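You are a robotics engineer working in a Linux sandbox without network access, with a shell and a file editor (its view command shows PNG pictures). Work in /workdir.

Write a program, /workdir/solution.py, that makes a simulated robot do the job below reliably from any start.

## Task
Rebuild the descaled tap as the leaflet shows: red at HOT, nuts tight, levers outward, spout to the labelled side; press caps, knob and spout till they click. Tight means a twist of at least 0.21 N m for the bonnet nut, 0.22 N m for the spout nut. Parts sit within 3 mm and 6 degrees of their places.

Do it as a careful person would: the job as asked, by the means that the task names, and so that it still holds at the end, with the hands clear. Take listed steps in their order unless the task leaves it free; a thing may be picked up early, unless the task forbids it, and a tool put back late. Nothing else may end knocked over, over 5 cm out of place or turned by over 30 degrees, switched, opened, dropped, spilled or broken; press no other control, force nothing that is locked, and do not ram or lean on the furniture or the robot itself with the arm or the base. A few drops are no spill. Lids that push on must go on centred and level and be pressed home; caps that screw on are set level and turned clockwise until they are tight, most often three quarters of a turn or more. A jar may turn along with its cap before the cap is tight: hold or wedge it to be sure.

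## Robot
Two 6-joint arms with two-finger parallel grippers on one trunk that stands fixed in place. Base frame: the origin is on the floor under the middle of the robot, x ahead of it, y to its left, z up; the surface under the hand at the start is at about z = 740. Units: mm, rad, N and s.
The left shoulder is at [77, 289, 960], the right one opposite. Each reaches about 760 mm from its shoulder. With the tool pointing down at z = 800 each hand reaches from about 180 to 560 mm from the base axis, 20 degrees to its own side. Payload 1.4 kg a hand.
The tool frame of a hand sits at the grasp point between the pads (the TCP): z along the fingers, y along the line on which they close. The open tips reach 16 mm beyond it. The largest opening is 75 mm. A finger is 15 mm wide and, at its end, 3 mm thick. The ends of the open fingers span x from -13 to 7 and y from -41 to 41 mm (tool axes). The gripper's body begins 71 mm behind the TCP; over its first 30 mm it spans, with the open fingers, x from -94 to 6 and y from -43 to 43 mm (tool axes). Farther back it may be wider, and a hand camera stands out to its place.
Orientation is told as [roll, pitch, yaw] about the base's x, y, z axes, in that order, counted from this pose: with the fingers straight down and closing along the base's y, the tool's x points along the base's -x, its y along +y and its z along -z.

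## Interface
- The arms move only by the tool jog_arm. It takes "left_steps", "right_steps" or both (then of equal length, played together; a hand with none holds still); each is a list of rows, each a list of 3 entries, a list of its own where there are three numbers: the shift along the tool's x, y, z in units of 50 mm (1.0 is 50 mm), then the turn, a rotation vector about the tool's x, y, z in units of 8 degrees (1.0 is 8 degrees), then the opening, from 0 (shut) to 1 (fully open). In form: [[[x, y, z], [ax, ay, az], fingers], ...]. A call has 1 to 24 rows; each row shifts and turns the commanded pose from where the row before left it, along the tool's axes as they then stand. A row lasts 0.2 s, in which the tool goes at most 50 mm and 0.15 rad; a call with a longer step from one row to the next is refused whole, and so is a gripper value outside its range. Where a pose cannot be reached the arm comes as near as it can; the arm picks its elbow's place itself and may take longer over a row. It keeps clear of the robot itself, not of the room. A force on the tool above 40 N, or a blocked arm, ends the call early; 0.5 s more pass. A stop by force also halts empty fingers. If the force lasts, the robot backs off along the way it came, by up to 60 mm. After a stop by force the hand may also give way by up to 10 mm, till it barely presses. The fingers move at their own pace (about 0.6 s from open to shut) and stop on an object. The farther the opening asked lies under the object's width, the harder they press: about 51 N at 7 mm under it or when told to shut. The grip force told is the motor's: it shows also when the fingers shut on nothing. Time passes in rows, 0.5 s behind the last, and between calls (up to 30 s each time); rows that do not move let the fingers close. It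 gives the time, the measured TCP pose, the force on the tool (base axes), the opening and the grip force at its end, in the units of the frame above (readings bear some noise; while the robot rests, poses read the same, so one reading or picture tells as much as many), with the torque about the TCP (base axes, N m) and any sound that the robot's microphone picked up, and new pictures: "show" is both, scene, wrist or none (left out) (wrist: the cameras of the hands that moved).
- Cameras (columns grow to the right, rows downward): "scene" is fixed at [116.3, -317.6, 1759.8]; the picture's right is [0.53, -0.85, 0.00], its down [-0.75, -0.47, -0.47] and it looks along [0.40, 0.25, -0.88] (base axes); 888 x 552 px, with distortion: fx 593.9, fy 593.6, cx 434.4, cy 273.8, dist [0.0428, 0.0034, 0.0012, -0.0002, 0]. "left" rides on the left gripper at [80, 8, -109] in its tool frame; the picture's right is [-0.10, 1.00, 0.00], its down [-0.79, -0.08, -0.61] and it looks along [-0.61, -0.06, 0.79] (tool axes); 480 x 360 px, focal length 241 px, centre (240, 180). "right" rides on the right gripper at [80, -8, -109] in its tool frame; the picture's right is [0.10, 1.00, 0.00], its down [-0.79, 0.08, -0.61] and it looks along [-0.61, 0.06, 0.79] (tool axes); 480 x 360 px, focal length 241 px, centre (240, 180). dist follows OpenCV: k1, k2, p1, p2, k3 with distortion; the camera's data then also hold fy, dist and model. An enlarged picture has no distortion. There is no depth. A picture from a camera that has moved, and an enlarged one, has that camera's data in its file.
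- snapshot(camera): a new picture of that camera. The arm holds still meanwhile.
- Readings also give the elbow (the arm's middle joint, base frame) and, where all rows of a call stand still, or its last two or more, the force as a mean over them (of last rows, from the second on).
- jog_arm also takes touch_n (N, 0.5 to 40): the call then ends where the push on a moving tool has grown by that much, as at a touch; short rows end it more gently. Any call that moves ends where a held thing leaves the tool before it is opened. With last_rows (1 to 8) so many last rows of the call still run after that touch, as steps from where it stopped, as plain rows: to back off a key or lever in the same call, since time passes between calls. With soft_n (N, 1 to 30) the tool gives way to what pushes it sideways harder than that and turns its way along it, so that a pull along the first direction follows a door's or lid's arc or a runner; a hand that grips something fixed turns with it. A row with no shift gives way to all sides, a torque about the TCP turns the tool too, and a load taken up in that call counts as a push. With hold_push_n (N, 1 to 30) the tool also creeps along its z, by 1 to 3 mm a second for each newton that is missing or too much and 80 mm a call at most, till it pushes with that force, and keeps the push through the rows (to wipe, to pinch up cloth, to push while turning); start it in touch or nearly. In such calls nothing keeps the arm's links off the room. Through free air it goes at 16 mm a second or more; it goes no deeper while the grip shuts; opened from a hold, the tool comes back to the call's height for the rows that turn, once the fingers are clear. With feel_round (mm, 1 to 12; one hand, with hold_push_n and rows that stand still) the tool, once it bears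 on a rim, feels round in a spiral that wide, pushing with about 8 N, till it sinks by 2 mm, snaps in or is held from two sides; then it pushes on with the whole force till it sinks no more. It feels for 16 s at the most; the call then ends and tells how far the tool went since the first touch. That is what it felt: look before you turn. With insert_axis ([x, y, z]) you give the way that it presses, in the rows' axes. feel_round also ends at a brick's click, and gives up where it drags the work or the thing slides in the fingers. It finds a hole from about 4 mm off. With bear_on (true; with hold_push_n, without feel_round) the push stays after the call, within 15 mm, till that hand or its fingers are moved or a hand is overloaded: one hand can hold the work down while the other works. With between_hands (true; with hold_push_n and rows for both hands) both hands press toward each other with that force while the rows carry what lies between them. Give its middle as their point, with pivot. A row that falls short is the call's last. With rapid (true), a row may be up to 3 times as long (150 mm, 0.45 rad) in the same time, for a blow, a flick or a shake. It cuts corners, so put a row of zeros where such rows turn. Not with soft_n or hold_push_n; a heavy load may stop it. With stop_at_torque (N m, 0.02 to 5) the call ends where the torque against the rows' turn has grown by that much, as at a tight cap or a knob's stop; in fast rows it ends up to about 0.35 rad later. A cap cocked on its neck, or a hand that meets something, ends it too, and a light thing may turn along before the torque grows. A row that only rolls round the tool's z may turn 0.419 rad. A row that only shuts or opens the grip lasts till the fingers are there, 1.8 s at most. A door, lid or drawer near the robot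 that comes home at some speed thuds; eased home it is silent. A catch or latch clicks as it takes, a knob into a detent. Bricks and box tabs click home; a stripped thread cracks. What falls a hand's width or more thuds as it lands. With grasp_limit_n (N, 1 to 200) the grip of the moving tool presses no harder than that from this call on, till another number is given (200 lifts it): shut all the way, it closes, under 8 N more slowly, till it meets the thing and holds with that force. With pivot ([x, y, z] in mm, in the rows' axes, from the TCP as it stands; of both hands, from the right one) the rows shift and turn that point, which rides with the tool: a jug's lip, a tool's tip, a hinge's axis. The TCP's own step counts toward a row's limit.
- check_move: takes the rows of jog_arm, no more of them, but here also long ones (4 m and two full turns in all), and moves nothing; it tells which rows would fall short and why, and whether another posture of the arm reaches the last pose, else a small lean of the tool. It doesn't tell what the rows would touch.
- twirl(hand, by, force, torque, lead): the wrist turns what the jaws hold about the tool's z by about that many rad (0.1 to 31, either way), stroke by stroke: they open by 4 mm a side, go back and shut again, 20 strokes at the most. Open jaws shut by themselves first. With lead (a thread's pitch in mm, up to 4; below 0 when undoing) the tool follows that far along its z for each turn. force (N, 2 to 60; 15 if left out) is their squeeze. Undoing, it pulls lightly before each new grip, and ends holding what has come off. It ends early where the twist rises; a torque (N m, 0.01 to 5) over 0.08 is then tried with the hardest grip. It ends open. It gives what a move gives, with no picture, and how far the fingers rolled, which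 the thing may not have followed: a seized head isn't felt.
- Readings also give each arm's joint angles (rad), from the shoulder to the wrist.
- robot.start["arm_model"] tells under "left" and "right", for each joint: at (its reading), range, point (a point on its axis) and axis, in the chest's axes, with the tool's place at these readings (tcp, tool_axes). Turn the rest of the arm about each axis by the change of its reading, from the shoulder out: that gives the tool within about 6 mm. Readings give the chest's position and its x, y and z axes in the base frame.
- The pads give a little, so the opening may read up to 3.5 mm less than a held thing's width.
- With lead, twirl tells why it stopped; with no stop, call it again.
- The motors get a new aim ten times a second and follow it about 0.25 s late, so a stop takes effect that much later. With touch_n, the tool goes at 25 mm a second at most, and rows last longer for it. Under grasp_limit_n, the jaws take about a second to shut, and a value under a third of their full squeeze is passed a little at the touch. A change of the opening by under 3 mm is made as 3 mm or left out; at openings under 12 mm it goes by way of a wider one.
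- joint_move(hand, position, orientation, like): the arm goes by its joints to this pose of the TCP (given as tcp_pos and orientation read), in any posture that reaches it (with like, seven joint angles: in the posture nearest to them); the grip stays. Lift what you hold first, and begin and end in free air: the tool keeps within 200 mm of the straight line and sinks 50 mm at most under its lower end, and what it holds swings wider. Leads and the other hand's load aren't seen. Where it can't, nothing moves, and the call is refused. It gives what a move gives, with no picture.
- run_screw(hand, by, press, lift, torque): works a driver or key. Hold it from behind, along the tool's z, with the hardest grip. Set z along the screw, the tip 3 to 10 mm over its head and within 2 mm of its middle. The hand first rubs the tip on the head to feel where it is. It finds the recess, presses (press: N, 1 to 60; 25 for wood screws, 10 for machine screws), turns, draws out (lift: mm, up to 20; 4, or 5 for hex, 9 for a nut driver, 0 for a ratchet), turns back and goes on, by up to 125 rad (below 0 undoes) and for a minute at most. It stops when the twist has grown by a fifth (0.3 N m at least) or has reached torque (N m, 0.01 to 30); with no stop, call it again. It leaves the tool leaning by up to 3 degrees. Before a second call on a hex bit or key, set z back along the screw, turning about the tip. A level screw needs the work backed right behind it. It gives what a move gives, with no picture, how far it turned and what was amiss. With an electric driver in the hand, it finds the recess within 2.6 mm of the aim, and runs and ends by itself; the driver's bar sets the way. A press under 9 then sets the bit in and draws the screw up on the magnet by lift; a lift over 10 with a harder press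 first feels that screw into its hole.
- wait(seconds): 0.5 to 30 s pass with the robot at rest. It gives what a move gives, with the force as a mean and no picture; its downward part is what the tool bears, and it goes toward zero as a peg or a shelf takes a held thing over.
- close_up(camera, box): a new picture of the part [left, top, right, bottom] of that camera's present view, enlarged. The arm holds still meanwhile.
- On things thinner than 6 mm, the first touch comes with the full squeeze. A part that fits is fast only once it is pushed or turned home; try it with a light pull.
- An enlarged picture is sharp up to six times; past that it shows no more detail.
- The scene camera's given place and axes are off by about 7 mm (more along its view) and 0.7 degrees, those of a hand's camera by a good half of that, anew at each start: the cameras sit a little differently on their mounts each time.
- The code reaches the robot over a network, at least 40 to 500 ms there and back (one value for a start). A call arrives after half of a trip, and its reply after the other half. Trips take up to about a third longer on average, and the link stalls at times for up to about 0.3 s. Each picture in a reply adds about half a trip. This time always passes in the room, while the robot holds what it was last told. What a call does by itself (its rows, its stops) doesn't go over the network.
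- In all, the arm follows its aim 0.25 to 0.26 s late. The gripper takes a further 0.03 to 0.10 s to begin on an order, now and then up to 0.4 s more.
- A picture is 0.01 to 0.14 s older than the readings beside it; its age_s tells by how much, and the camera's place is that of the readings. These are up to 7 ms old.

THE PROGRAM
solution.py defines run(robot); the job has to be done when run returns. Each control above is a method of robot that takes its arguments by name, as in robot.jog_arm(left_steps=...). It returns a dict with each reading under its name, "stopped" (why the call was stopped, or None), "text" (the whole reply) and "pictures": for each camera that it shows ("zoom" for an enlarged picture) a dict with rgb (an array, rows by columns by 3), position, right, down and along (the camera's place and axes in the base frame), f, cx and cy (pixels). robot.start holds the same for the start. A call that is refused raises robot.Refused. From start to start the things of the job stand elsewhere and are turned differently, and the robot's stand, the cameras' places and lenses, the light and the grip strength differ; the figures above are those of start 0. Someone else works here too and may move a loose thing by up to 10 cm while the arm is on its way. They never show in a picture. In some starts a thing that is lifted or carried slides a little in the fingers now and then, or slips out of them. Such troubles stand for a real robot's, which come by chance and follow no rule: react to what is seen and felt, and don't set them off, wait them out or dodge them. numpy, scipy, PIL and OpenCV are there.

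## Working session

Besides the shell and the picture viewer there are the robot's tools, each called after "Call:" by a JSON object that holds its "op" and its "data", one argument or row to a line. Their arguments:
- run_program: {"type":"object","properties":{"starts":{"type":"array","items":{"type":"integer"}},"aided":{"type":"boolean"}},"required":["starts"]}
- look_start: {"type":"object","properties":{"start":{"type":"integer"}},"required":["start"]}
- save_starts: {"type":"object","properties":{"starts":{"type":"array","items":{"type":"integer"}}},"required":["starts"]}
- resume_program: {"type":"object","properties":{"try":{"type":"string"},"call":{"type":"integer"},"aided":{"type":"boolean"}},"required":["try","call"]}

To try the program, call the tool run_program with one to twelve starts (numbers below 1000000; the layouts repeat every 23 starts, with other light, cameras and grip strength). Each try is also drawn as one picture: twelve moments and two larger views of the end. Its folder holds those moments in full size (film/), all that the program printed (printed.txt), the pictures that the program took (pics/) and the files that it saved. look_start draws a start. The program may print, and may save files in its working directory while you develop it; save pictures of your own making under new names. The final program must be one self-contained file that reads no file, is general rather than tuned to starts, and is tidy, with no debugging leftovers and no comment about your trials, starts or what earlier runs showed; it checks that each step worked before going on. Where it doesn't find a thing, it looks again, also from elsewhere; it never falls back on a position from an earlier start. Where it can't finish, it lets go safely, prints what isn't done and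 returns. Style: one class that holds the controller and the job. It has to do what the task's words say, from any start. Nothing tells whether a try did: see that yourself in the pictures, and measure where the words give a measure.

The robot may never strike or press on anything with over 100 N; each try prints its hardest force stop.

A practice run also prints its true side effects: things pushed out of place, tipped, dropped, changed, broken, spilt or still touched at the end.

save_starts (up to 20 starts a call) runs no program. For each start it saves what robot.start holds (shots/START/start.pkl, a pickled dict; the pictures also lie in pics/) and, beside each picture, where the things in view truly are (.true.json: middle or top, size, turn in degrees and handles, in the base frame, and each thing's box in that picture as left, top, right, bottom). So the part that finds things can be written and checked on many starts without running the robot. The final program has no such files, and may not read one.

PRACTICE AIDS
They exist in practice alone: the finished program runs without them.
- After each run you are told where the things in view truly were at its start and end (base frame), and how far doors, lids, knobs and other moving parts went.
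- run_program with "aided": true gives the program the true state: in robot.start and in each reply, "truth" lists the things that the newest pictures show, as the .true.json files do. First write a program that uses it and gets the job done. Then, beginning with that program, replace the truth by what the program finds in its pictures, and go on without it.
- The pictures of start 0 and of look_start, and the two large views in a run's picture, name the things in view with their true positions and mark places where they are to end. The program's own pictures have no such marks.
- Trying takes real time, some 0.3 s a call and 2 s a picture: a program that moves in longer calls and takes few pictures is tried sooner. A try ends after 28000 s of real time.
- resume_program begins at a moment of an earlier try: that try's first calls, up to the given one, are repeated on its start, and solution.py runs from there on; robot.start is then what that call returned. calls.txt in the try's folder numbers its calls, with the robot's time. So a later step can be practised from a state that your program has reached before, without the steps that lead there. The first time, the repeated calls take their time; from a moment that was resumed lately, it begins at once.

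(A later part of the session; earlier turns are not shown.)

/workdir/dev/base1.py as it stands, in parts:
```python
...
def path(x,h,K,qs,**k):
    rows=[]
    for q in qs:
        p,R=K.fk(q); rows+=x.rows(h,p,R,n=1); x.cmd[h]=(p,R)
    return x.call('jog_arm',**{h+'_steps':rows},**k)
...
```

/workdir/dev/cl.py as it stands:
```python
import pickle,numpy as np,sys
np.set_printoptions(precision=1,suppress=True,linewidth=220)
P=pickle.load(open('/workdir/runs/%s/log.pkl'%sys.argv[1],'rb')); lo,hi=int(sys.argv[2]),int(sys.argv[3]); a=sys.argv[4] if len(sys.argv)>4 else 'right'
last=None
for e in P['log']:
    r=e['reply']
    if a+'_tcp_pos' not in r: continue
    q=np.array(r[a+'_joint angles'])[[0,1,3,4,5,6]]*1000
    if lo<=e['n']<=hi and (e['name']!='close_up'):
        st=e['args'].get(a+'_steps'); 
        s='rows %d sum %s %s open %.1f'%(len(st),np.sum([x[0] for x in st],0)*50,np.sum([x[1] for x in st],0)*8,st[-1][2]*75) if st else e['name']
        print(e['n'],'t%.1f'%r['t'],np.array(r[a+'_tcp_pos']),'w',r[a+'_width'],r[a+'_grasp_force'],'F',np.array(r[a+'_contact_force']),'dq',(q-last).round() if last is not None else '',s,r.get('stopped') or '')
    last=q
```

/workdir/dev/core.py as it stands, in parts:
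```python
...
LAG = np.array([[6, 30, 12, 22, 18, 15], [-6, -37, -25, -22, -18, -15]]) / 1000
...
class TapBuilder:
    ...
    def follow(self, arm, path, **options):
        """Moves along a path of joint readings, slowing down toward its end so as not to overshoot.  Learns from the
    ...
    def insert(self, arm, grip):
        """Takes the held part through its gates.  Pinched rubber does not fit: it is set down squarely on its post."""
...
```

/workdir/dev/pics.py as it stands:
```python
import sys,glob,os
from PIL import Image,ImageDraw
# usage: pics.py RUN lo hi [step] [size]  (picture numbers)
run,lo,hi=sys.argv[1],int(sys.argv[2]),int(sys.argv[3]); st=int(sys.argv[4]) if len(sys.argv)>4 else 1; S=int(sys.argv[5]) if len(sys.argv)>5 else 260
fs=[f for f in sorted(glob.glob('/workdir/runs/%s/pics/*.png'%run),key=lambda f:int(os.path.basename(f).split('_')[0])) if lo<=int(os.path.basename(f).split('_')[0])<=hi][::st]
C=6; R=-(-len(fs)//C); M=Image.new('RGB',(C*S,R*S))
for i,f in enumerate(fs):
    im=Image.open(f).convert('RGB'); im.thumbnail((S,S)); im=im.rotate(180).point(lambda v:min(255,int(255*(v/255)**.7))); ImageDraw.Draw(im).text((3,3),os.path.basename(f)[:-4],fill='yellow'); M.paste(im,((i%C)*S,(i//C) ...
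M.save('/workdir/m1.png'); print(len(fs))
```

```bash
cd /workdir && cat dev/lags.py; python3 - <<'EOF'
import pickle,numpy as np,sys,glob
sys.path.insert(0,'dev')
from core import *
np.set_printoptions(precision=0,suppress=True,linewidth=200)
for r,c in (('062_start144','ck_6'),('062_start144','ck_f601'),('062_start145','ck_6'),('062_start145','ck_f973')):
    st=pickle.load(open('runs/%s/%s.pkl'%(r,c),'rb')); print(r,c,(st['arms'][0]['lag']-LAG)*1000, st['arms'][0]['q']*1000,st['tap'][:3,3])
for r,lo,hi in (('062_start144',575,603),('062_start145',875,975)):
    L=pickle.load(open('runs/%s/log.pkl'%r,'rb'))
    for n,a,h,q,goal,trav,aim,err in L['out']['ends']:
        if lo<=n<=hi and a=='left': print(n,'q-goal',(q-goal)*1000,'trav',trav*1000,'aim-q',(aim-q)*1000,'err',err[:3],'elbow',q[2].round(2))
EOF
cat src/p_survey.py
```

```text
import pickle,glob,sys,numpy as np
np.set_printoptions(precision=0,suppress=True,linewidth=200)
for r in sorted(glob.glob('/workdir/runs/'+sys.argv[1]+'*')):
    s=''
    for t in 'cal','1','2','3','7','10','14','18':
        try: a=pickle.load(open(r+'/ck_%s.pkl'%t,'rb'))['arms'][1]
        except FileNotFoundError: continue
        s+=' |%3d%4d %3d%4d'%(*a['lag'][:,1]*1000,*a['lag'][:,2]*1000)
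    print(r[-3:],s)
062_start144 ck_6 [[ 0. -3. -2.  4.  0.  0.]
 [ 0. -2. -1. -1.  0.  0.]] [ 597.  915.  909.  813. 1522.  -26.] [513. -94. 740.]
062_start144 ck_f601 [[ 0. -3.  2. -2.  0.  0.]
 [ 0. -0. -1. -4.  0.  0.]] [ 786. 1097.  815.  389. 1517.  -44.] [513. -94. 740.]
062_start145 ck_6 [[ 4. -7. 11. -4.  0.  0.]
 [ 4. -1. 10. -4.  0.  0.]] [ 639.  920.  869.  840. 1590.   16.] [ 513. -102.  740.]
062_start145 ck_f973 [[  4. -11.  14. -14.   0.   0.]
 [  4.  -1.  14. -12.   0.   0.]] [ 831. 1173.  613.  543. 1595.   12.] [ 513. -102.  740.]
580 q-goal [-2. -3. -8. 10. -2.  0.] trav [ -0. -12.  -4.  16.  -0.  -0.] aim-q [  1. -36. -18.  15.   1.  -1.] err [1. 0. 3.] elbow 1.89
583 q-goal [ 6. -2.  2.  5.  0.  5.] trav [  0.   3.  14. -17.   0.   0.] aim-q [ -6.  27.  13. -32.   0.  -5.] err [-4. -2. -0.] elbow 0.88
586 q-goal [ 3. -3.  1.  4.  1.  6.] trav [  0.   3.  10. -13.   0.   0.] aim-q [ -3.  29.  14. -30.  -1.  -5.] err [-2. -1.  1.] elbow 0.83
594 q-goal [ 2.  6.  9. -2.  5. -5.] trav [  0.   2.   9. -12.   0.   0.] aim-q [ -1.  22.   6. -24.  -5.   5.] err [-1.  1. -7.] elbow 0.81
603 q-goal [-0. 12. -3. -1.  0. -0.] trav [ -0.   1. -13.  12.  -0.  -0.] aim-q [  0.   4. -23.  22.  -1.  -0.] err [ 0.  0. -6.] elbow 0.67
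877 q-goal [ 2. -3. -6. 15.  6.  9.] trav [  0.   4.  12. -16.   0.   0.] aim-q [ -2.  28.  24. -38.  -6.  -8.] err [-1.  0.  2.] elbow 0.98
880 q-goal [  2.   7. -11.  17.   7.  -1.] trav [ 0.  3.  6. -9.  0.  0.] aim-q [ -2.  19.  29. -40.  -7.   2.] err [-1.  1. -2.] elbow 0.96
888 q-goal [  2.  17.   4. -15.   6.  -2.] trav [  0.   4.   7. -11.   0.   0.] aim-q [-1.  5. 22. -8. -5.  3.] err [  0.  -0. -10.] elbow 0.98
896 q-goal [ 2. 20. -6. -5.  6. -2.] trav [  0.   4.   7. -11.   0.   0.] aim-q [ -2.   2.  28. -11.  -6.   3.] err [ 0. -0. -9.] elbow 1.0
904 q-goal [-1.  0. 11.  2.  4. -4.] trav [  0.   4.   7. -11.   0.   0.] aim-q [  1.  23.   3. -18.  -3.   4.] err [-1.  3. -5.] elbow 0.98
912 q-goal [ 4.  7. -9.  7.  6. -3.] trav [  0.   1.  11. -13.   0.   0.] aim-q [ -1.  15.  26. -23.  -5.   3.] err [-1. -1. -2.] elbow 0.75
920 q-goal [ 2. 10.  2.  2. 10. -6.] trav [  0.   2.  12. -14.   0.   0.] aim-q [ -1.   9.  23. -22. -10.   7.] err [-1.  2. -7.] elbow 0.78
928 q-goal [ 2. -5. 13. -2. -2.  4.] trav [  0.   0.  13. -13.   0.   0.] aim-q [ -2.   9.  13. -22.   3.  -4.] err [-3. -0. -2.] elbow 0.71
942 q-goal [  2. -11.  -8.   5.   6.  -1.] trav [  0.  -0.  14. -14.   0.   0.] aim-q [ -2.  -2.  22. -26.  -6.   2.] err [ 1. -1.  9.] elbow 0.66
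950 q-goal [  1.  15.  -2.   3.  19. -10.] trav [  0.   0.  14. -14.   0.   0.] aim-q [ -1. -20.  28. -28. -18.  10.] err [ 1.  3. -9.] elbow 0.68
958 q-goal [ -2.  19. -14.   9. -12.   6.] trav [  0.   0.  14. -14.   0.   0.] aim-q [  2. -25.  32. -35.  13.  -5.] err [-1. -0. -8.] elbow 0.66
966 q-goal [ 3.  2.  4.  4. -3.  2.] trav [  0.  -0.  13. -13.   0.   0.] aim-q [  1. -15.  18. -34.   4.  -2.] err [-3. -0. -4.] elbow 0.67
975 q-goal [  0.  -8.  14. -19.   1.   0.] trav [ -0.  -6. -11.  17.  -0.  -0.] aim-q [  3. -30. -25.  27.  -1.  -1.] err [ 1. -1.  2.] elbow 0.59

    # --------------------------------------------------------------------------------------------------------- finding

    def overlook(self, arm, point, back=100, swing=0.0, tilt=12 * DEG):
        """Takes a hand high over the table, to where its camera looks down on a point."""
        offset = (point - arm.points[0]) * [1, 1, 0]
        yaw = bearing(offset) + swing
        position = point - min(back, norm(offset) - 250) * np.array([np.cos(yaw), np.sin(yaw), 0])
        position[2], arm.opening = TABLE + OVERHEAD + 60 * (tilt - 12 * DEG), 75
        self.travel(arm, self.raised(arm, frame(position, leaning(tilt, yaw)), 0))

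    def find_fixture(self, arm, name, solids, turns):
        """Looks for a large thing all over the work area, then checks it close up.  Returns it as a body, or None."""
        view, others, leads = self.look(arm), self.grippers() + self.bodies()[:1], []
        level, grid = [9, 9, 0.01, 1e-4, 1e-4, 0.05], shifts(both_ways(AHEAD, 130, 4), both_ways(LEFT, 80, 4))
        for y in range(-300, 301, 150):
            body = Record(name=name, pose=frame(WORK_MIDDLE + y * LEFT), solids=solids)
            body.pose = search([view], body, grid, turns, 2, others)[1]
            share = refine([view], body, np.zeros(3), level, others)
            whole = len(outline(view, [body], others)) / len(outline(view, [body], margin=-9999))
            if not self.tap or norm(body.pose[:2, 3] - self.tap.pose[:2, 3]) > 170:
                leads.append((share * min(1.0, whole / 0.6), body))
        for _, body in best_first(leads)[:2]:
            view = self.look(arm, body.pose[:3, 3] + 30 * UP, 280)
            refine([view], body, np.zeros(3), level, others)
            share = refine([view], Record(**vars(body)), np.zeros(3), [9, 9, 9, 0.02, 0.02, 0.02], others)
            print('    fixture', np.array([f[0] for f in leads]), body.pose[:3, 3], round(bearing(body.pose[:3, 0]) / DEG, 1), '%.2f' % share)  # DEV
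            if share > 0.58:
                return body
        return None

    def find_tap(self):
        for arm in self.arms:
            self.park(arm)
        for arm in None, self.right, self.left:
            if arm:
                self.overlook(arm, WORK_MIDDLE, 200)
            self.tap = self.find_fixture(arm, 'tap', tap_solids(), both_ways(UP, 25 * DEG, 3 * DEG))
            if arm:
                self.park(arm)
            if self.tap:
                return
        raise Setback('the tap cannot be found')

    def sight_tap(self, arm):
        """Calibrates an arm by one more picture of the tap.  Returns the view, or None."""
        view = self.look(arm)
        if not arm.fingers_seen:
            arm.fingers_seen = self.locate_fingers(arm, [view])
            view.pose = self.camera(arm)
        information = self.locate_camera(view, len(arm.sightings) < 2)
        if information is None:
            return None
        self.calibrate(arm, view, information)
        return view

    def calibrate_from_above(self, arm):
        """Also reads which side is HOT, from the colours of the labels."""
        self.park(self.other(arm))
        for back, swing in (190, 0), (130, 25), (230, -20), (150, -10), (210, 15):
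            if len(arm.sightings) < 3:
                self.overlook(arm, self.tap.pose[:3, 3], back, swing * DEG)
                view = self.sight_tap(arm)
                for side in (1, -1) if view else ():
                    label = segment([-58, side * 58, 11.5], [-58, side * 94, 11.5])[:, :3]
                    self.hot_side += side * warmth(view, apply(self.tap.pose, np.vstack([label, label + 10 * UP])))
        if len(arm.sightings) < 2 or not arm.fingers_seen:
            raise Setback(f'the {arm.name} hand cannot make out the tap')

    def calibrate_close_by(self, arm):
        self.stand_by(self.other(arm))
        centre, obstacles = self.tap.pose[:3, 3], self.obstacles()
        for tilt, swing, back, height in (10, 20, 90, 130), (20, -20, 70, 120), (30, 0, 50, 110), (15, 15, 130, 100):
            yaw = bearing(centre - arm.points[0]) + swing * DEG
            back = max(back, norm((centre - arm.points[0])[:2]) - 450 - 2 * tilt)
            pose = frame(centre + [-back * np.cos(yaw), -back * np.sin(yaw), height], leaning(tilt * DEG, yaw))
            if self.solve(arm, pose) is not None and self.gap(pose, obstacles, 0, 75) > TRAVEL_GAP:
                self.travel(arm, pose)
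                self.sight_tap(arm)

    def scan(self, view, name, places, grid=level_grid(22.5, 1.5), rest=(0, 0)):
        """Where a kind of part may rest in a view, near any of the places, as a list of (quality, colour, pose)."""
        kind, solids, others = KINDS[name], SHAPES[name], self.grippers() + self.bodies()[:2]
        racked, lying, found = name in RACKED and not rest[0], rest[0] % 180, []
        middle, span = self.extent(placed(solids))
        headings = np.arange(0, 2 * np.pi, 14 / span) if lying else [0]
        poses = [resting(-bool(lying) * middle[2] * turn(yaw * UP)[:, 0], yaw, *rest) for yaw in headings]
        rack, leads = [self.rack] if racked else [], []
        for place in places[in_picture(view, project(view, places + 38 * racked * UP), -10)]:
            bodies = [placed(solids[:1], shifted(pose, place)) for pose in poses]
            ranked = best_first(search([view], body, grid, UNTURNED, 2, rack) for body in bodies)
            leads += islice((lead for lead in ranked if self.is_free(name, lead[1])), 4 // len(places) or 1)
        for score, pose in best_first(leads)[:4]:
            if score < 0.18:
                break
            body = placed(solids, pose)
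            if kind.period and not lying:
                turns = both_ways(UP, kind.period / 2, 6 * DEG)
                body.pose = search([view], body, level_grid(3, 1.5), turns, 2, others)[1]
            lean, yaw = 0.02 if name == 'rod' else 0.003, 0.1 if kind.period or lying else 1e-4
            share = refine([view], body, middle * bool(lying), [5, 5, 2, lean, lean, yaw], others)
            edges = outline(view, [body], others)
            if len(edges) < max(20, 0.75 * len(outline(view, [body], rack, -9999))):
                continue
            quality = share + rate(view, edges, np.eye(4)[None], 1)[0]
            if name == 'cartridge':
                red = warmth(view, apply(body.pose, np.outer(np.arange(24, 33), UP))) > 0.3
                found.append((quality, 'red' if red else 'blue', body.pose))
                continue
            seen = tint(view, body, others)
            if not racked and self.footing(name, body.pose)[2] > TABLE:
                seen, quality = seen + PLATE_TINT, quality - 0.1
            for colour in ('red', 'blue') if name == 'cap' else (None,):
                off_colour = max(0.0, norm(seen - TINTS.get((name, colour), seen)) - 0.35)
                found.append((quality - off_colour, colour, body.pose))
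        return found

    def on_tap(self, places, reach):
        """Which of the places lie within reach of a surface of the tap, or of what is fast on it, at their height."""
        surface = np.vstack([skin(body) for body in self.landmarks()[0]])
        return cKDTree(surface * [1, 1, 4]).query(places * [1, 1, 4])[0] < reach

    @staticmethod
    def footing(name, pose):
        """The place under the middle of a part that rests at a pose, on the table or on a ledge of the tap."""
        points, levels = skin(placed(SHAPES[name][:1], pose)), TABLE + np.r_[0, LEDGES]
        low, high = points.min(0), points.max(0)
        return np.r_[(low + high)[:2] / 2, levels[np.abs(levels - low[2]).argmin()]]

    def is_free(self, name, pose):
        """Whether a part at a pose would rest on something, and leave room for what is known to stand there."""
        racked, place = name in RACKED and not tipping(pose), self.footing(name, pose)
        taken = np.vstack([skin(body) for body in self.bodies() if not (racked and body is self.rack)])
        if racked or place[2] == TABLE:
            taken = taken[taken[:, 2] < TABLE + 55]
        elif self.on_tap(place, 8):
            taken = taken[taken[:, 2] > place[2] + 3]
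        else:
            return False
        points = skin(placed(SHAPES[name][:1], pose))
        return np.mean(cKDTree(taken[:, :2]).query(points[:, :2])[0] < 5) < 0.4

    def adopt(self, candidates):
        """Gives the lost parts the best of the (quality, colour, pose, name) that rest on a free place."""
        for quality, colour, pose, name in best_first(candidates):
            lost = [part for part in self.parts if (part.name, part.colour, part.state) == (name, colour, 'lost')]
            if quality > (1.36 if tipping(pose) else 1.2) and lost and self.is_free(name, pose):
                lost[0].pose, lost[0].state = pose, 'loose'
                print('    found', name, colour or '', apply(pose, SHAPES[name][0].high[2] / 2 * UP).round(1), tipping(pose), round(bearing(pose[:3, 0] + pose[:3, 2]) / DEG), '%.2f' % quality)  # DEV

    def inspect(self, arm, candidates, rests):
        """Takes a closer look at the best candidates, to tell how they lie.  Returns what is found there."""
        found, places = [], []
        for quality, _, pose, name in best_first(candidates):
            (middle, span), place = self.extent(placed(SHAPES[name][:1])), self.footing(name, pose)
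            new = all(norm(place - other) > 15 for other in places)
            if quality > 1.0 and len(places) < 3 and new and self.is_free(name, pose):
                places.append(place)
                view = self.look(arm, apply(pose, middle), 2 * span if name == 'lever' else span + 40)
                OUT.setdefault('insp', []).append((self.robot.n, name, place, slim(view), self.robot.log[-1]['reply'].get('truth'), [self.tool(a) for a in self.arms]))  # DEV
                found += [(*entry, name) for rest in rests[name]
                          for entry in self.scan(view, name, place[None], level_grid(12, 0.75), rest)]
        return found

    def lost_names(self, among):
        return sorted({part.name for part in self.parts if part.state == 'lost' and part.name in among})

    def nearer_arm(self, point):
        """The arm that is to look at a point, with the other one out of its way."""
        arm = self.left if point[1] > -40 else self.right
        self.park(self.other(arm))
        return arm

    def survey_rack(self, swing):
        for y in 200, -200:
            if not self.rack:
                point = np.array([550.0, y, TABLE])
                arm = self.nearer_arm(point)
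                self.overlook(arm, point, 190, swing, 36 * DEG)
                self.rack = self.find_fixture(arm, 'rack', rack_solids(), both_ways(UP, 90 * DEG, 4 * DEG))
        if not self.rack:
            return
        arm = self.nearer_arm(self.rack.pose[:3, 3])
        self.overlook(arm, self.rack.pose[:3, 3], 200, swing, 40 * DEG)
        views = [self.look(arm, apply(self.rack.pose, point), span)
                 for point, span in (((0, 0, 80), 330), ((0, 55, 50), 170), ((0, -55, 50), 170))]
        self.match(views, self.rack, level_grid(9, 1.5), UNTURNED, [4, 4, 1.5, 0.002, 0.002, 0.02], self.grippers())
        grid = shifts(both_ways(self.rack.pose[:3, 0], 4.5, 1.5), both_ways(self.rack.pose[:3, 1], 15, 1.5))
        self.adopt([(*entry, name) for view in views for name in self.lost_names(RACKED) if name != 'spout' for entry in
                    self.scan(view, name, apply(self.rack.pose, both_ways(LEFT, 90, 30) + RACKED[name] * UP), grid)])
        if 'spout' in self.lost_names(RACKED):
            self.survey_spout(arm, views[0])

    def survey_spout(self, arm, view):
        """The spout stands somewhere along the rack, and sags a little toward its outlet."""
        spout, sag = self.parts[-1], turn(2 * DEG * LEFT)
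        spout.pose, others = self.rack.pose @ frame(RACKED['spout'] * UP, sag), self.surroundings(spout)
        grid = shifts(both_ways(self.rack.pose[:3, 0], 1.5, 1.5), both_ways(self.rack.pose[:3, 1], 95, 1))
        spout.pose = search([view], spout, grid, both_ways(UP, np.pi, 3 * DEG), 1.5, others)[1]
        views = [self.look(arm, *sight) for sight in self.sights(spout)]
        share = self.match(views[:1], spout, level_grid(14, 0.6), UNTURNED, [2, 2, 0.3, 1e-4, 1e-4, 1e-4], others)
        print('    spout', apply(inverse(self.rack.pose), spout.pose[:3, 3]), round(share, 2))  # DEV
        if share > 0.6 and self.find_bow(views, spout, others) > 0.3:
            spout.pose = frame(spout.pose[:3, 3], turn(bearing(spout.pose[:3, 0]) * UP) @ sag)
            spout.state = 'loose'

    def survey_table(self, swing, near, fallen):
        """Looks over the table tile by tile for the lost parts; outward from a place, if one is given.  Fallen parts
        may lie on their sides, and on the tap."""
        rests = {name: [(0, 0)] * (name not in RACKED) + list(FALLEN.get(name, {}).items()) * fallen for name in KINDS}
        rests = {name: ways for name, ways in rests.items() if ways}
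        tiles = [np.array([x, y, TABLE]) for row, y in enumerate(range(310, -501, -135))
                 for x in (395, 525, 655)[::(-1) ** row]]
        if near is not None:
            tiles = [np.array([*near[:2], TABLE])] + sorted(tiles, key=lambda tile: norm(tile - near))
        candidates = []
        for tile in tiles:
            if not self.lost_names(rests):
                return
            arm = self.nearer_arm(tile)
            self.overlook(arm, tile, 100, swing)
            view, places = self.look(arm, tile, 200), level_grid(90, 45)[:, :3, 3] + tile
            OUT.setdefault('tiles', []).append((self.robot.n, tile, slim(view), self.lost_names(rests), self.robot.log[-1]['reply'].get('truth'), [self.tool(a) for a in self.arms]))  # DEV
            ledges = [places + height * UP for height in LEDGES if fallen]
            levels = [places] + [ledge[self.on_tap(ledge, 30)] for ledge in ledges]
            found = [(*entry, name) for name in self.lost_names(rests) for rest, level in product(rests[name], levels)
                     for entry in self.scan(view, name, level, rest=rest)]
            candidates += self.inspect(arm, found, rests) if fallen else found
            if near is not None:
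                self.adopt([candidate for candidate in candidates if candidate[0] > 1.45])
        self.adopt(candidates)

    def find_lost(self, near=None):
        for swing in 0, 0.4, -0.4:
            if self.lost_names(RACKED):
                self.survey_rack(swing)
            self.survey_table(swing, near, near is not None or swing < 0)
```

```bash
cd /workdir && grep -n -v "^    \|^## " runs/062_start141/trace.txt | cut -c1-200 | tail -22; grep -n "found bell" runs/062_start141/trace.txt; awk '/checkpoint 10 /{f=1} f' runs/062_start141/trace.txt | head -70 | cut -c1-190
```

```text
578:bell: the arm stopped: stopped in row 11 (right hand): the held thing left the tool; the commanded pose is now the measured one
579:== checkpoint f1186 call 1186 t 2533.3
580:   [1187] joint_move  ['heard: thud']
620:== checkpoint h1381 call 1381 t 3414.3
622:== checkpoint 11 call 1383 t 3414.3
624:bell: it is not where it was
625:== checkpoint f1390 call 1390 t 3454.0
626:Traceback (most recent call last):
627:  File "solution.py", line 2379, in run
630:  File "solution.py", line 2423, in main
633:  File "solution.py", line 2342, in run
636:  File "solution.py", line 2310, in fit
639:  File "solution.py", line 2298, in recover
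642:  File "solution.py", line 1494, in find_lost
645:  File "solution.py", line 1478, in survey_table
648:  File "solution.py", line 1267, in overlook
651:  File "solution.py", line 1036, in travel
654:  File "solution.py", line 771, in follow
656:  File "solution.py", line 749, in send
658:  File "solution.py", line 713, in call
660:  File "solution.py", line 2367, in f
663:TimeoutError: cap
27:    found bell  [ 446.4 -279.   759.9] 0 0 1.59
29:    found bell  [ 452.2 -383.5  759.9] 0 0 1.47
582:    found bell  [462.8   7.8 794.5] 90 -90 1.46
== checkpoint 10 call 1167 t 2484.9
## bell right  tipped 0 ('right', 26, 0) yaw -12 31 call 1167
    take 1 [ 452.75 -383.55  739.78] [-0.26  0.89 38.17  0.16  0.32  0.11]
    take 0.35 [ 452.97 -382.81  739.89] [-0.14  0.65 12.7   0.2   0.33  0.21]
    take 0.07 [ 452.84 -382.69  739.72] [ 1.36 -0.48  2.48 -0.07 -0.03  0.1 ]
    settled [ 0.57 -0.57  0.35 -0.06  0.32  0.14]
    width 46.0 36.9
   [1186] jog_arm stopped in row 11 (right hand): the held thing left the tool; the commanded pose is now the measured one ['heard: thud, thud, thud']
bell: the arm stopped: stopped in row 11 (right hand): the held thing left the tool; the commanded pose is now the measured one
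== checkpoint f1186 call 1186 t 2533.3
   [1187] joint_move  ['heard: thud']
    placed [0. 0. 0. 0. 0. 0.] [0.45 0.32 0.31 0.21 0.3  0.43 0.36 0.4  0.41 0.36 0.35 0.29 0.  ]
    found bell  [462.8   7.8 794.5] 90 -90 1.46
## bell right  tipped 0 ('right', 26, 0) yaw 33 31 call 1312
    take 1 [ 447.19 -276.03  739.25] [ 0.3  -3.97 38.77 -0.22 -0.1   0.02]
    take 0.35 [ 447.   -275.57  739.3 ] [-0.97  0.52 13.36  0.08  0.22 -0.06]
    take 0.07 [ 447.55 -276.28  739.2 ] [-0.59  0.35  2.3  -0.07 -0.14  0.2 ]
    settled [ 0.16 -0.38  0.35 -0.36 -0.19 -0.11]
    width 46.0 32.3
    held cam [ 0.28  0.4  -1.54] grip change [ 0.25  0.13  0.82 -0.15 -0.11 -0.  ] [0.91]
    line_up 120 h 19.8 [  1.93  -1.99 -15.85   0.18   0.16   0.27]
    held cam [ 1.15 -0.57 -1.6 ] grip change [-0.16 -0.15  0.09 -0.02  0.01 -0.  ] [0.9]
    line_up 120 h 3.4 [-0.31  1.23 -0.    1.53  0.88  0.34]
    held cam [ 0.36  0.91 -1.78] grip change [-0.08 -0.06  0.04  0.02  0.01  0.  ] [0.87]
    line_up 120 h 3.5 [ 0.99 -1.17 -0.    0.65  0.43  0.29]
    held cam [ 0.4   0.59 -1.57] grip change [ 0.08  0.06 -0.04 -0.03 -0.02 -0.  ] [0.9]
    line_up 120 h 3.7 [ 0.28  0.05 -0.    1.11  0.68  0.3 ]
      dip lead 27 left 3.1 [-1.8 -1.1  0.7]
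      dip lead 31 left -5.8 [-3.4 -1.5  0.3]
    held cam [-0.18  1.21 -0.84] grip change [-0.08 -0.01  0.07  0.13 -0.02 -0.  ] [0.86]
    gate 120 at -9.8 [-2.22 -0.7   0.   -1.26 -1.72 -0.  ]
    line_up 88 h 22.2 [  3.12   1.28 -18.23   1.89   0.3    0.9 ]
    held cam [-0.45  0.3  -1.72] grip change [ 0.29  0.27 -0.16  0.06 -0.01 -0.  ] [0.9]
    line_up 88 h 1.5 [-0.3   0.56 -0.    0.71  0.24  0.71]
      dip lead 27 left 3.3 [-1.3 -0.1  1. ]
      dip lead 31 left -2.5 [-3.2 -1.9  0. ]
    held cam [ 0.98  0.32 -1.  ] grip change [-0.34 -0.27  0.16 -0.07  0.07 -0.  ] [0.89]
    gate 88 at -7.7 [-0.11 -1.11  0.   -1.48  0.15 -0.  ]
    line_up 61 h 19.3 [  1.26   1.83 -15.35   0.86  -1.03   0.43]
    held cam [ 0.14  0.31 -1.82] grip change [ 0.02  0.03 -0.02  0.01  0.01  0.  ] [0.89]
    line_up 61 h 4.1 [ 1.08  0.55 -0.    0.15 -0.64  0.41]
    held cam [ 0.21  0.24 -1.86] grip change [-0.   -0.01  0.   -0.01  0.01 -0.  ] [0.9]
    line_up 61 h 4.3 [ 0.53  0.39 -0.    0.12 -0.53  0.43]
      dip lead 27 left 2.5 [-1.1 -0.9 -0.5]
      dip lead 31 left 2.4 [-0.9  0.5  1. ]
      dip lead 35 left -1.6 [-4.3 -1.9  2.2]
    held cam [ 0.45  0.11 -0.12] grip change [ 0.33  0.2  -0.07  0.18 -0.47 -0.  ] [0.86]
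    gate 61 at -2.7 [-0.96 -0.73  0.   -1.02  0.35 -0.  ]
    bear 2 [-2.8 -0.5  5.2]
    held cam [0.63 0.2  0.16] grip change [ 0.01  0.02 -0.01 -0.    0.    0.  ] [0.86]
== checkpoint h1381 call 1381 t 3414.3
    placed [ -0.43  -0.36  -0.29  -0.02   0.13 -88.26] [0.89 0.  ]
== checkpoint 11 call 1383 t 3414.3
## bell left relay tipped 90 ('left', 56, 1) yaw 0 -60 call 1383
bell: it is not where it was
== checkpoint f1390 call 1390 t 3454.0
Traceback (most recent call last):
  File "solution.py", line 2379, in run
    try: main(spy)
         ~~~~^^^^^
  File "solution.py", line 2423, in main
    TapBuilder(spy).run()
    ~~~~~~~~~~~~~~~~~~~^^
  File "solution.py", line 2342, in run
    self.fit(*steps[0])
    ~~~~~~~~^^^^^^^^^^^
  File "solution.py", line 2310, in fit
    self.recover(part, attempt % 2 == 0)
    ~~~~~~~~~~~~^^^^^^^^^^^^^^^^^^^^^^^^
  File "solution.py", line 2298, in recover
```

```bash
cd /workdir && python3 - <<'EOF'
import pickle,numpy as np
np.set_printoptions(precision=0,suppress=True,linewidth=200)
L=pickle.load(open('runs/062_start141/log.pkl','rb'))
last=None
for e in L['log']:
    if e['n']>=1180:
        r=e['reply']; t=[(x.get('middle'),x.get('turned'),x.get('tipped')) for x in r.get('truth') or [] if 'bell' in x['name']]
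        if t and str(t)!=last: print(e['n'],r.get('t'),t); last=str(t)
for n,name,P in L['out']['roads']:
    if 1180<n<1190: print(n,name,P[::3])
EOF
python3 dev/cl.py 062_start141 1183 1189
```

```text
1180 2514.4 [(None, None, None), (None, None, None)]
1183 bell [[ 452. -383.  765.]
 [ 429. -356.  765.]
 [ 406. -328.  777.]
 [ 386. -300.  777.]
 [ 370. -271.  777.]
 [ 359. -242.  765.]
 [ 354. -214.  765.]
 [ 356. -186.  765.]
 [ 366. -159.  765.]
 [ 382. -133.  765.]
 [ 404. -108.  767.]
 [ 430.  -85.  809.]
 [ 459.  -63.  851.]
 [ 490.  -41.  885.]
 [ 510.  -28.  874.]]
1183 t2520.8 [ 460.1 -377.4  791.6] w 43.7 29.5 F [-0.6 -0.2 -2.5] dq [  0. -66. -21.  90.   0.   0.] rows 6 sum [-25.3  -0.7 -33.6] [ 0.1 -1.5  0. ] open 0.0 
1184 t2525.3 [ 364.5 -225.6  794.4] w 43.7 29.3 F [ 0.9  0.  -0.9] dq [ 450. -286.  417. -125.   67.  141.] rows 17 sum [112.3 138.6 -49. ] [ -7.2   1.9 -13.7] open 0.0 
1185 t2529.5 [439.3 -75.7 834.3] w 44.1 30.1 F [-2.5 -2.4 -0.3] dq [ 281.  286. -618.  312.  -23.  -38.] rows 17 sum [-105.1  125.9   10.5] [ -9.9   1.4 -18.7] open 0.0 
1186 t2533.3 [519.1 -23.5 916.4] w 0.0 12.5 F [ 0.4  0.2 -0.1] dq [  -1.  316. -867.  559.  -59. -130.] rows 16 sum [-127.     7.8  -28.9] [-2.3 -3.7 -5.9] open 0.0 stopped in row 11 (right hand): the held thing left the tool; the commanded pose is now the measured one
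1187 t2534.3 [519.3 -23.8 916.4] w 0.0 42.5 F [ 0.5 -0.6  0.5] dq [ 0. -2.  0. -2.  1.  0.] joint_move 
1188 t2536.3 [519.2 -23.7 916.4] w 62.8 0.1 F [ 1.8  0.8 -0.1] dq [0. 0. 0. 2. 0. 0.] rows 4 sum [0. 0. 0.] [0. 0. 0.] open 62.9 
1189 t2539.3 [518.7 -23.9 956.2] w 62.8 0.0 F [-6.3 -3.8 -2.7] dq [   0.   38. -227.  190.   -1.   -1.] rows 11 sum [-11.5  -0.  -28.6] [ 0.   1.7 -0.4] open 62.9 
```

```bash
cd /workdir && cat > dev/slips.py <<'EOF'
import pickle,numpy as np,glob,sys,re
rows=[]
for run in sorted(sum((glob.glob('runs/%s_*'%p) for p in sys.argv[1:]),[])):
    L=pickle.load(open(run+'/log.pkl','rb')); log={e['n']:e for e in L['log']}
    ends=L['out']['ends']
    # episodes: consecutive follow() with held
    eps=[]; cur=None
    held={}
    for n,a,h,*_ in ends: held[n]=(a,h)
    for n,name,P in L['out']['roads']:
        arm=next((held[k][0] for k in range(n+1,n+8) if k in held and held[k][1]==name),None) or held.get(n,('right',))[0]
        ws=[]; slip=None
        k=n-1
        for k in range(n-1,n+8):
            e=log.get(k)
            if not e or arm+'_width' not in e['reply']: continue
            if k>n and arm+'_steps' not in e['args']: break
            r=e['reply']; ws.append((r[arm+'_width'],round(r[arm+'_grasp_force'])))
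            if r.get('stopped') and 'left the tool' in r['stopped']: slip=k; break
            if k>n and k in held: break
        rows.append((run[5:],n,name,ws,slip))
from collections import Counter
print(len(rows),Counter(r[2] for r in rows if r[4]))
for run,n,name,ws,slip in rows:
    w=[x[0] for x in ws if x[0]>1]
    if slip or (w and max(w)-min(w)>1.0): print(run,n,name,ws,'SLIP' if slip else '')
EOF
python3 dev/slips.py 057 059 062; grep -h "left the tool\|slipped" runs/0{57,59,62}*/trace.txt | grep -v "^ " | cut -c1-60 | sort | uniq -c
```

```text
765 Counter({'lever': 3, 'washer': 1, 'ring': 1, 'bell': 1})
057_start102 436 washer [(13.7, 4), (13.3, 4)] SLIP
057_start103 1216 lever [(23.5, 35), (23.5, 34), (0.0, 26)] SLIP
057_start96 1485 lever [(23.5, 37), (23.5, 37), (0.0, 22)] SLIP
059_start121 1314 lever [(23.8, 37), (23.8, 37), (0.0, 35)] SLIP
062_start140 192 ring [(47.3, 40), (47.3, 40), (2.9, 0)] SLIP
062_start141 1183 bell [(46.0, 37), (43.7, 30), (43.7, 29), (44.1, 30), (0.0, 12)] SLIP
      1 bell: the arm stopped: stopped in row 11 (right hand): the h
      1 bonnet nut: the arm stopped: stopped in row 6 (right hand): 
      1 lever: the arm stopped: stopped in row 6 (right hand): the h
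      1 lever: the arm stopped: stopped in row 7 (right hand): the h
      1 lever: the arm stopped: stopped in row 8 (right hand): the h
      1 ring: the arm stopped: stopped in row 5 (right hand): the he
      1 ring: the arm stopped: stopped in row 9 (right hand): the he
      1 seal: the arm stopped: stopped in row 1 (left hand): the hel
      1 seal: the arm stopped: stopped in row 6 (right hand): the he
      1 spout nut: the arm stopped: stopped in row 13 (right hand): 
      2 washer: the arm stopped: stopped in row 5 (left hand): the h
      1 washer: the arm stopped: stopped in row 7 (right hand): the 
```

```bash
cd /workdir && ls runs/063_start12/pics | grep png | sort -n | tail -1; awk 'NR>1{d=$2-p; if(d>25) printf "%s@%s(+%d) ", $1,$2,d} {p=$2}' runs/063_start12/calls.txt; echo; python3 dev/pics.py 063_start12 1990 2300 1 200
```

```text
2033_zoom.png

20
```

View /workdir/m1.png

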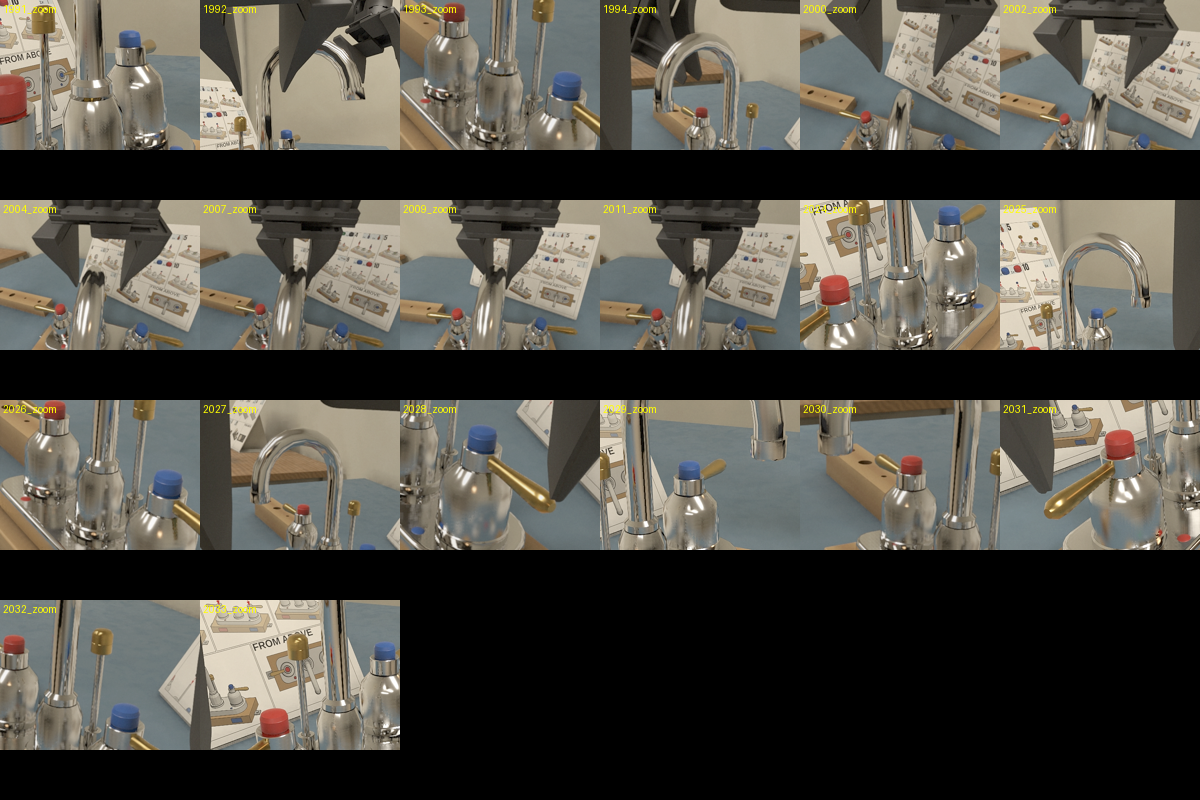

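```bash
cd /workdir && python3 dev/pics.py 063_start12 1840 1990 1 170 && python3 - <<'EOF'
from PIL import Image
im=Image.open('/workdir/m1.png'); print(im.size)
EOF
sed -i 's/C=6;/C=1380\/\/S;/; s/(C\*S,R\*S)/(C*S,R*S*3\/\/4)/; s/(i\/\/C)\*S))/(i\/\/C)*S*3\/\/4))/' dev/pics.py; python3 dev/pics.py 063_start12 1840 1990 1 170
```

```text
61
(1020, 1870)
61
```

View /workdir/m1.png

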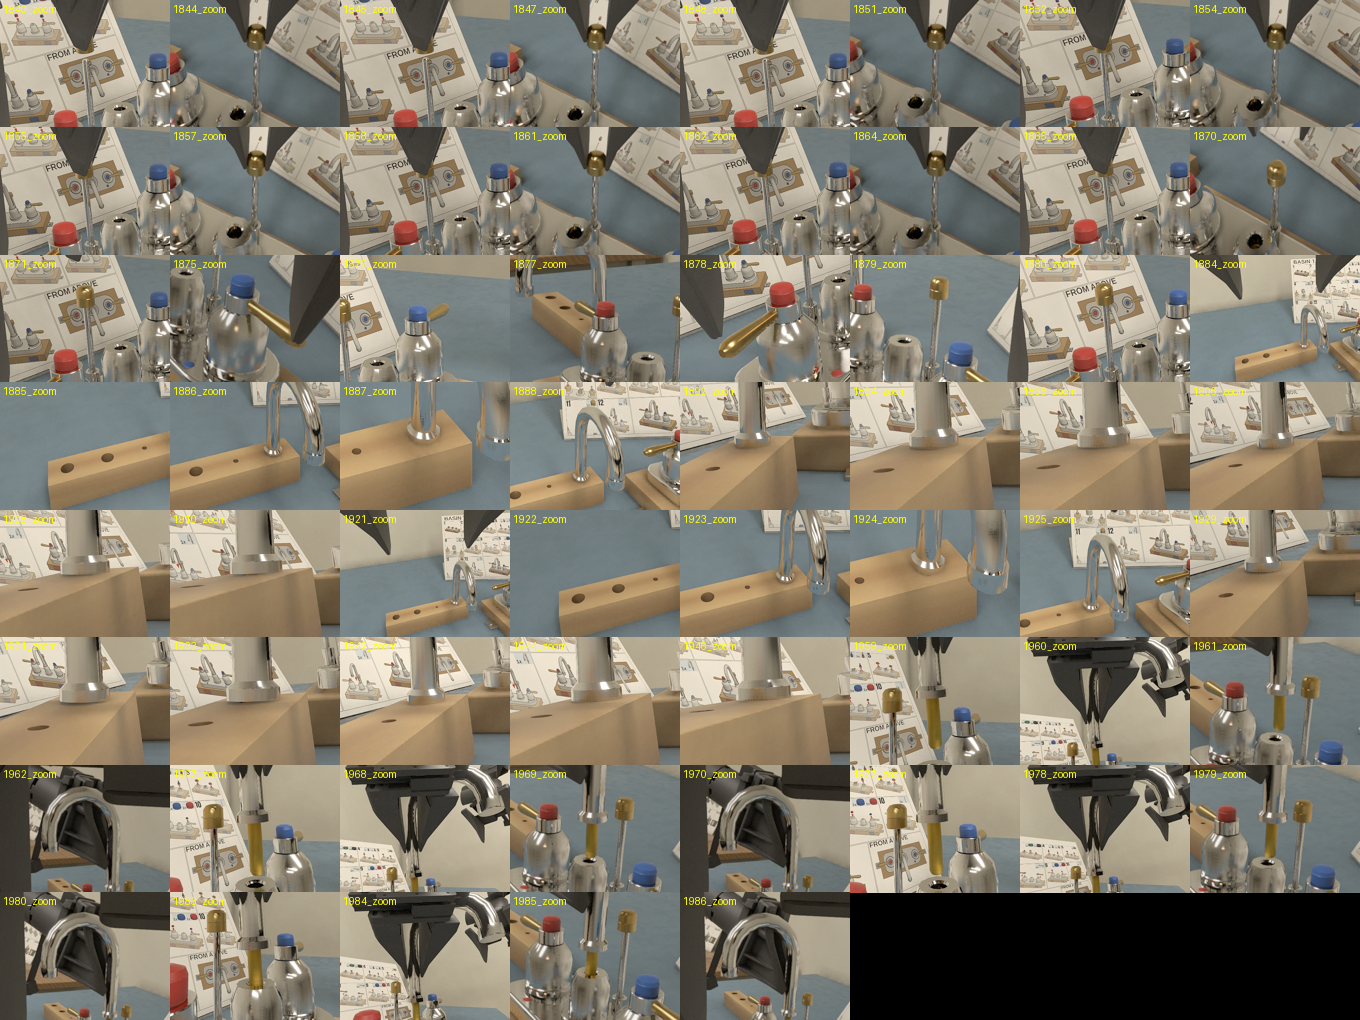

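```bash
cd /workdir && for f in runs/0{57,59,62}*/trace.txt; do awk -v f=${f:5:12} '/^## spout (left|right)/{g=$0;s=1} s&&/take 0.07/{t=$0} s&&/settled/{e=$0} s&&/width/{print f,substr(g,10,45),substr(t,38,25),substr(e,12,20),$2,$3; s=0}' $f; done; cat runs/063_start12/pics/1896_zoom.json | head -c 600; grep -n "FINGERTIP\b.*=\|^PAD\|^SPARE\|TIP_CORNERS =" src/*.py | head
```

```text
057_start100 left  tipped 0 ('left', 68, 5) yaw -65 -65 ca [-1.47  4.22  1.97  0.19   [ 0.11  0.55  0.85  17.8 55.0
057_start101 left  tipped 0 ('left', 68, 5) yaw -64 -65 ca [ 0.15  2.38  6.02  0.08   [-1.09 -0.41  0.62  18.0 53.5
057_start102 left  tipped 0 ('left', 68, 5) yaw -65 -65 ca [ 1.28  4.15  3.91 -0.28   [-0.28 -0.2   0.15  18.0 55.8
057_start103 left  tipped 0 ('left', 68, 5) yaw -64 -64 ca [-2.65  4.26  1.23 -0.02   [-0.62 -0.71  0.28  18.2 58.6
057_start92/ left  tipped 0 ('left', 68, 5) yaw -65 -65 ca [-2.24  4.52  1.61 -0.3    [-1.14  0.24  0.17  18.1 50.3
057_start93/ left  tipped 0 ('left', 68, 5) yaw -65 -65 ca [-1.99  5.27 -0.06 -0.     [-1.05 -0.23 -0.27  17.9 57.9
057_start94/ left  tipped 0 ('left', 68, 5) yaw -64 -65 ca [-2.54  3.82  1.85 -0.06   [-0.95 -0.53  0.65  17.9 50.6
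057_start95/ left  tipped 0 ('left', 68, 5) yaw -65 -65 ca [-1.19  2.51  1.66  0.07   [-0.66  0.42  0.64  17.8 55.0
057_start96/ left  tipped 0 ('left', 68, 5) yaw -66 -66 ca [-0.54  3.09  3.55  0.01   [-1.01 -0.23  0.08  17.8 52.9
057_start97/ left  tipped 0 ('left', 68, 5) yaw -64 -65 ca [-0.03  4.26  3.79 -0.28   [ 0.07 -0.16  0.62  18.1 52.1
057_start98/ left  tipped 0 ('left', 68, 5) yaw -65 -65 ca [-1.02  5.28  3.76  0.08   [-0.59 -0.22  0.22  18.2 52.9
057_start99/ left  tipped 0 ('left', 68, 5) yaw -68 -65 ca [-1.13  5.26  1.85 -0.18   [-0.48 -0.2   0.71  17.9 51.1
059_start115 left  tipped 0 ('left', 68, 5) yaw -65 -65 ca [-1.35  4.56  2.69  0.01   [-0.65 -0.82  0.31  18.0 51.1
059_start116 left  tipped 0 ('left', 68, 5) yaw -65 -65 ca [-3.53  3.69  1.22 -0.14   [-0.85  0.25  0.43  17.9 57.5
059_start117 left  tipped 0 ('left', 68, 5) yaw -65 -65 ca [-1.98  3.84  1.08  0.03   [-1.05 -0.07  0.37  18.0 50.7
059_start118 left  tipped 0 ('left', 68, 5) yaw -65 -66 ca [-1.35  5.43  2.62 -0.     [-0.29  0.06  0.52  17.9 54.8
059_start119 left  tipped 0 ('left', 68, 5) yaw -63 -64 ca [-4.01  2.76  0.87  0.27   [-0.88 -0.38  0.52  17.8 53.5
059_start120 left  tipped 0 ('left', 68, 5) yaw -65 -65 ca [-0.7   4.38  2.27 -0.01   [-0.31  0.7   0.86  17.9 51.9
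059_start121 left  tipped 0 ('left', 68, 5) yaw -65 -66 ca [ 1.81  3.91  3.87 -0.1    [ 0.32  0.12  0.18  17.9 53.0
059_start122 left  tipped 0 ('left', 68, 5) yaw -64 -65 ca [-1.52  3.86  2.49  0.03   [-0.01 -0.5   0.2   17.8 50.7
059_start124 left  tipped 0 ('left', 68, 5) yaw -65 -65 ca [-0.6   4.14  3.03  0.2    [-0.18 -0.16  0.52  18.0 54.0
059_start125 left  tipped 0 ('left', 68, 5) yaw -65 -65 ca [-1.34  3.11  1.43  0.15   [-0.22 -0.38  0.73  18.0 55.8
059_start126 left  tipped 0 ('left', 68, 5) yaw -65 -65 ca [-3.67  3.14  0.24  0.15   [-0.44  0.14  0.75  18.1 57.6
062_start138 left  tipped 0 ('left', 68, 5) yaw -65 -65 ca [-1.69  4.55  2.58 -0.12   [-1.11 -0.33 -0.24  18.0 51.1
062_start139 left  tipped 0 ('left', 68, 5) yaw -59 -64 ca [-1.94  4.44  2.31 -0.22   [-0.6  -0.4   0.16  18.0 58.3
062_start140 left  tipped 0 ('left', 68, 5) yaw -65 -65 ca [-0.34  3.68  3.04 -0.16   [ 0.01  0.14  0.72  18.0 51.1
062_start142 left  tipped 0 ('left', 68, 5) yaw -64 -65 ca [-1.31  4.46  2.84  0.     [-0.66 -1.33  0.67  17.9 53.2
062_start143 left  tipped 0 ('left', 68, 5) yaw -64 -64 ca [-3.76  3.62 -0.13 -0.03   [ 0.01 -0.75  0.28  18.1 51.4
062_start146 left  tipped 0 ('left', 68, 5) yaw -65 -65 ca [-1.65  3.21  2.92  0.17   [-0.04  0.44  0.66  17.8 54.3
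062_start147 left  tipped 0 ('left', 68, 5) yaw -65 -66 ca [ 0.27  3.87  2.49  0.25   [-0.43  0.68  0.56  17.9 53.8
062_start148 left  tipped 0 ('left', 68, 5) yaw -65 -65 ca [-3.9   3.54  1.14 -0.08   [-0.72 -0.54  0.71  18.0 55.9
{"position": [540.1, 258.6, 781.3], "right": [0.9426, 0.3338, 0.0034], "down": [-0.0797, 0.215, 0.9733], "along": [0.3242, -0.9178, 0.2293], "f": 843.9, "cx": 280.3, "cy": 505.8, "age_s": 0.028}src/a_head.py:23:FINGERTIP, PAD = np.array([7.0, 0.0, 16.0]), np.array([0.5, 0.0, 12.0])
src/a_head.py:26:SPARE = 16.0
```

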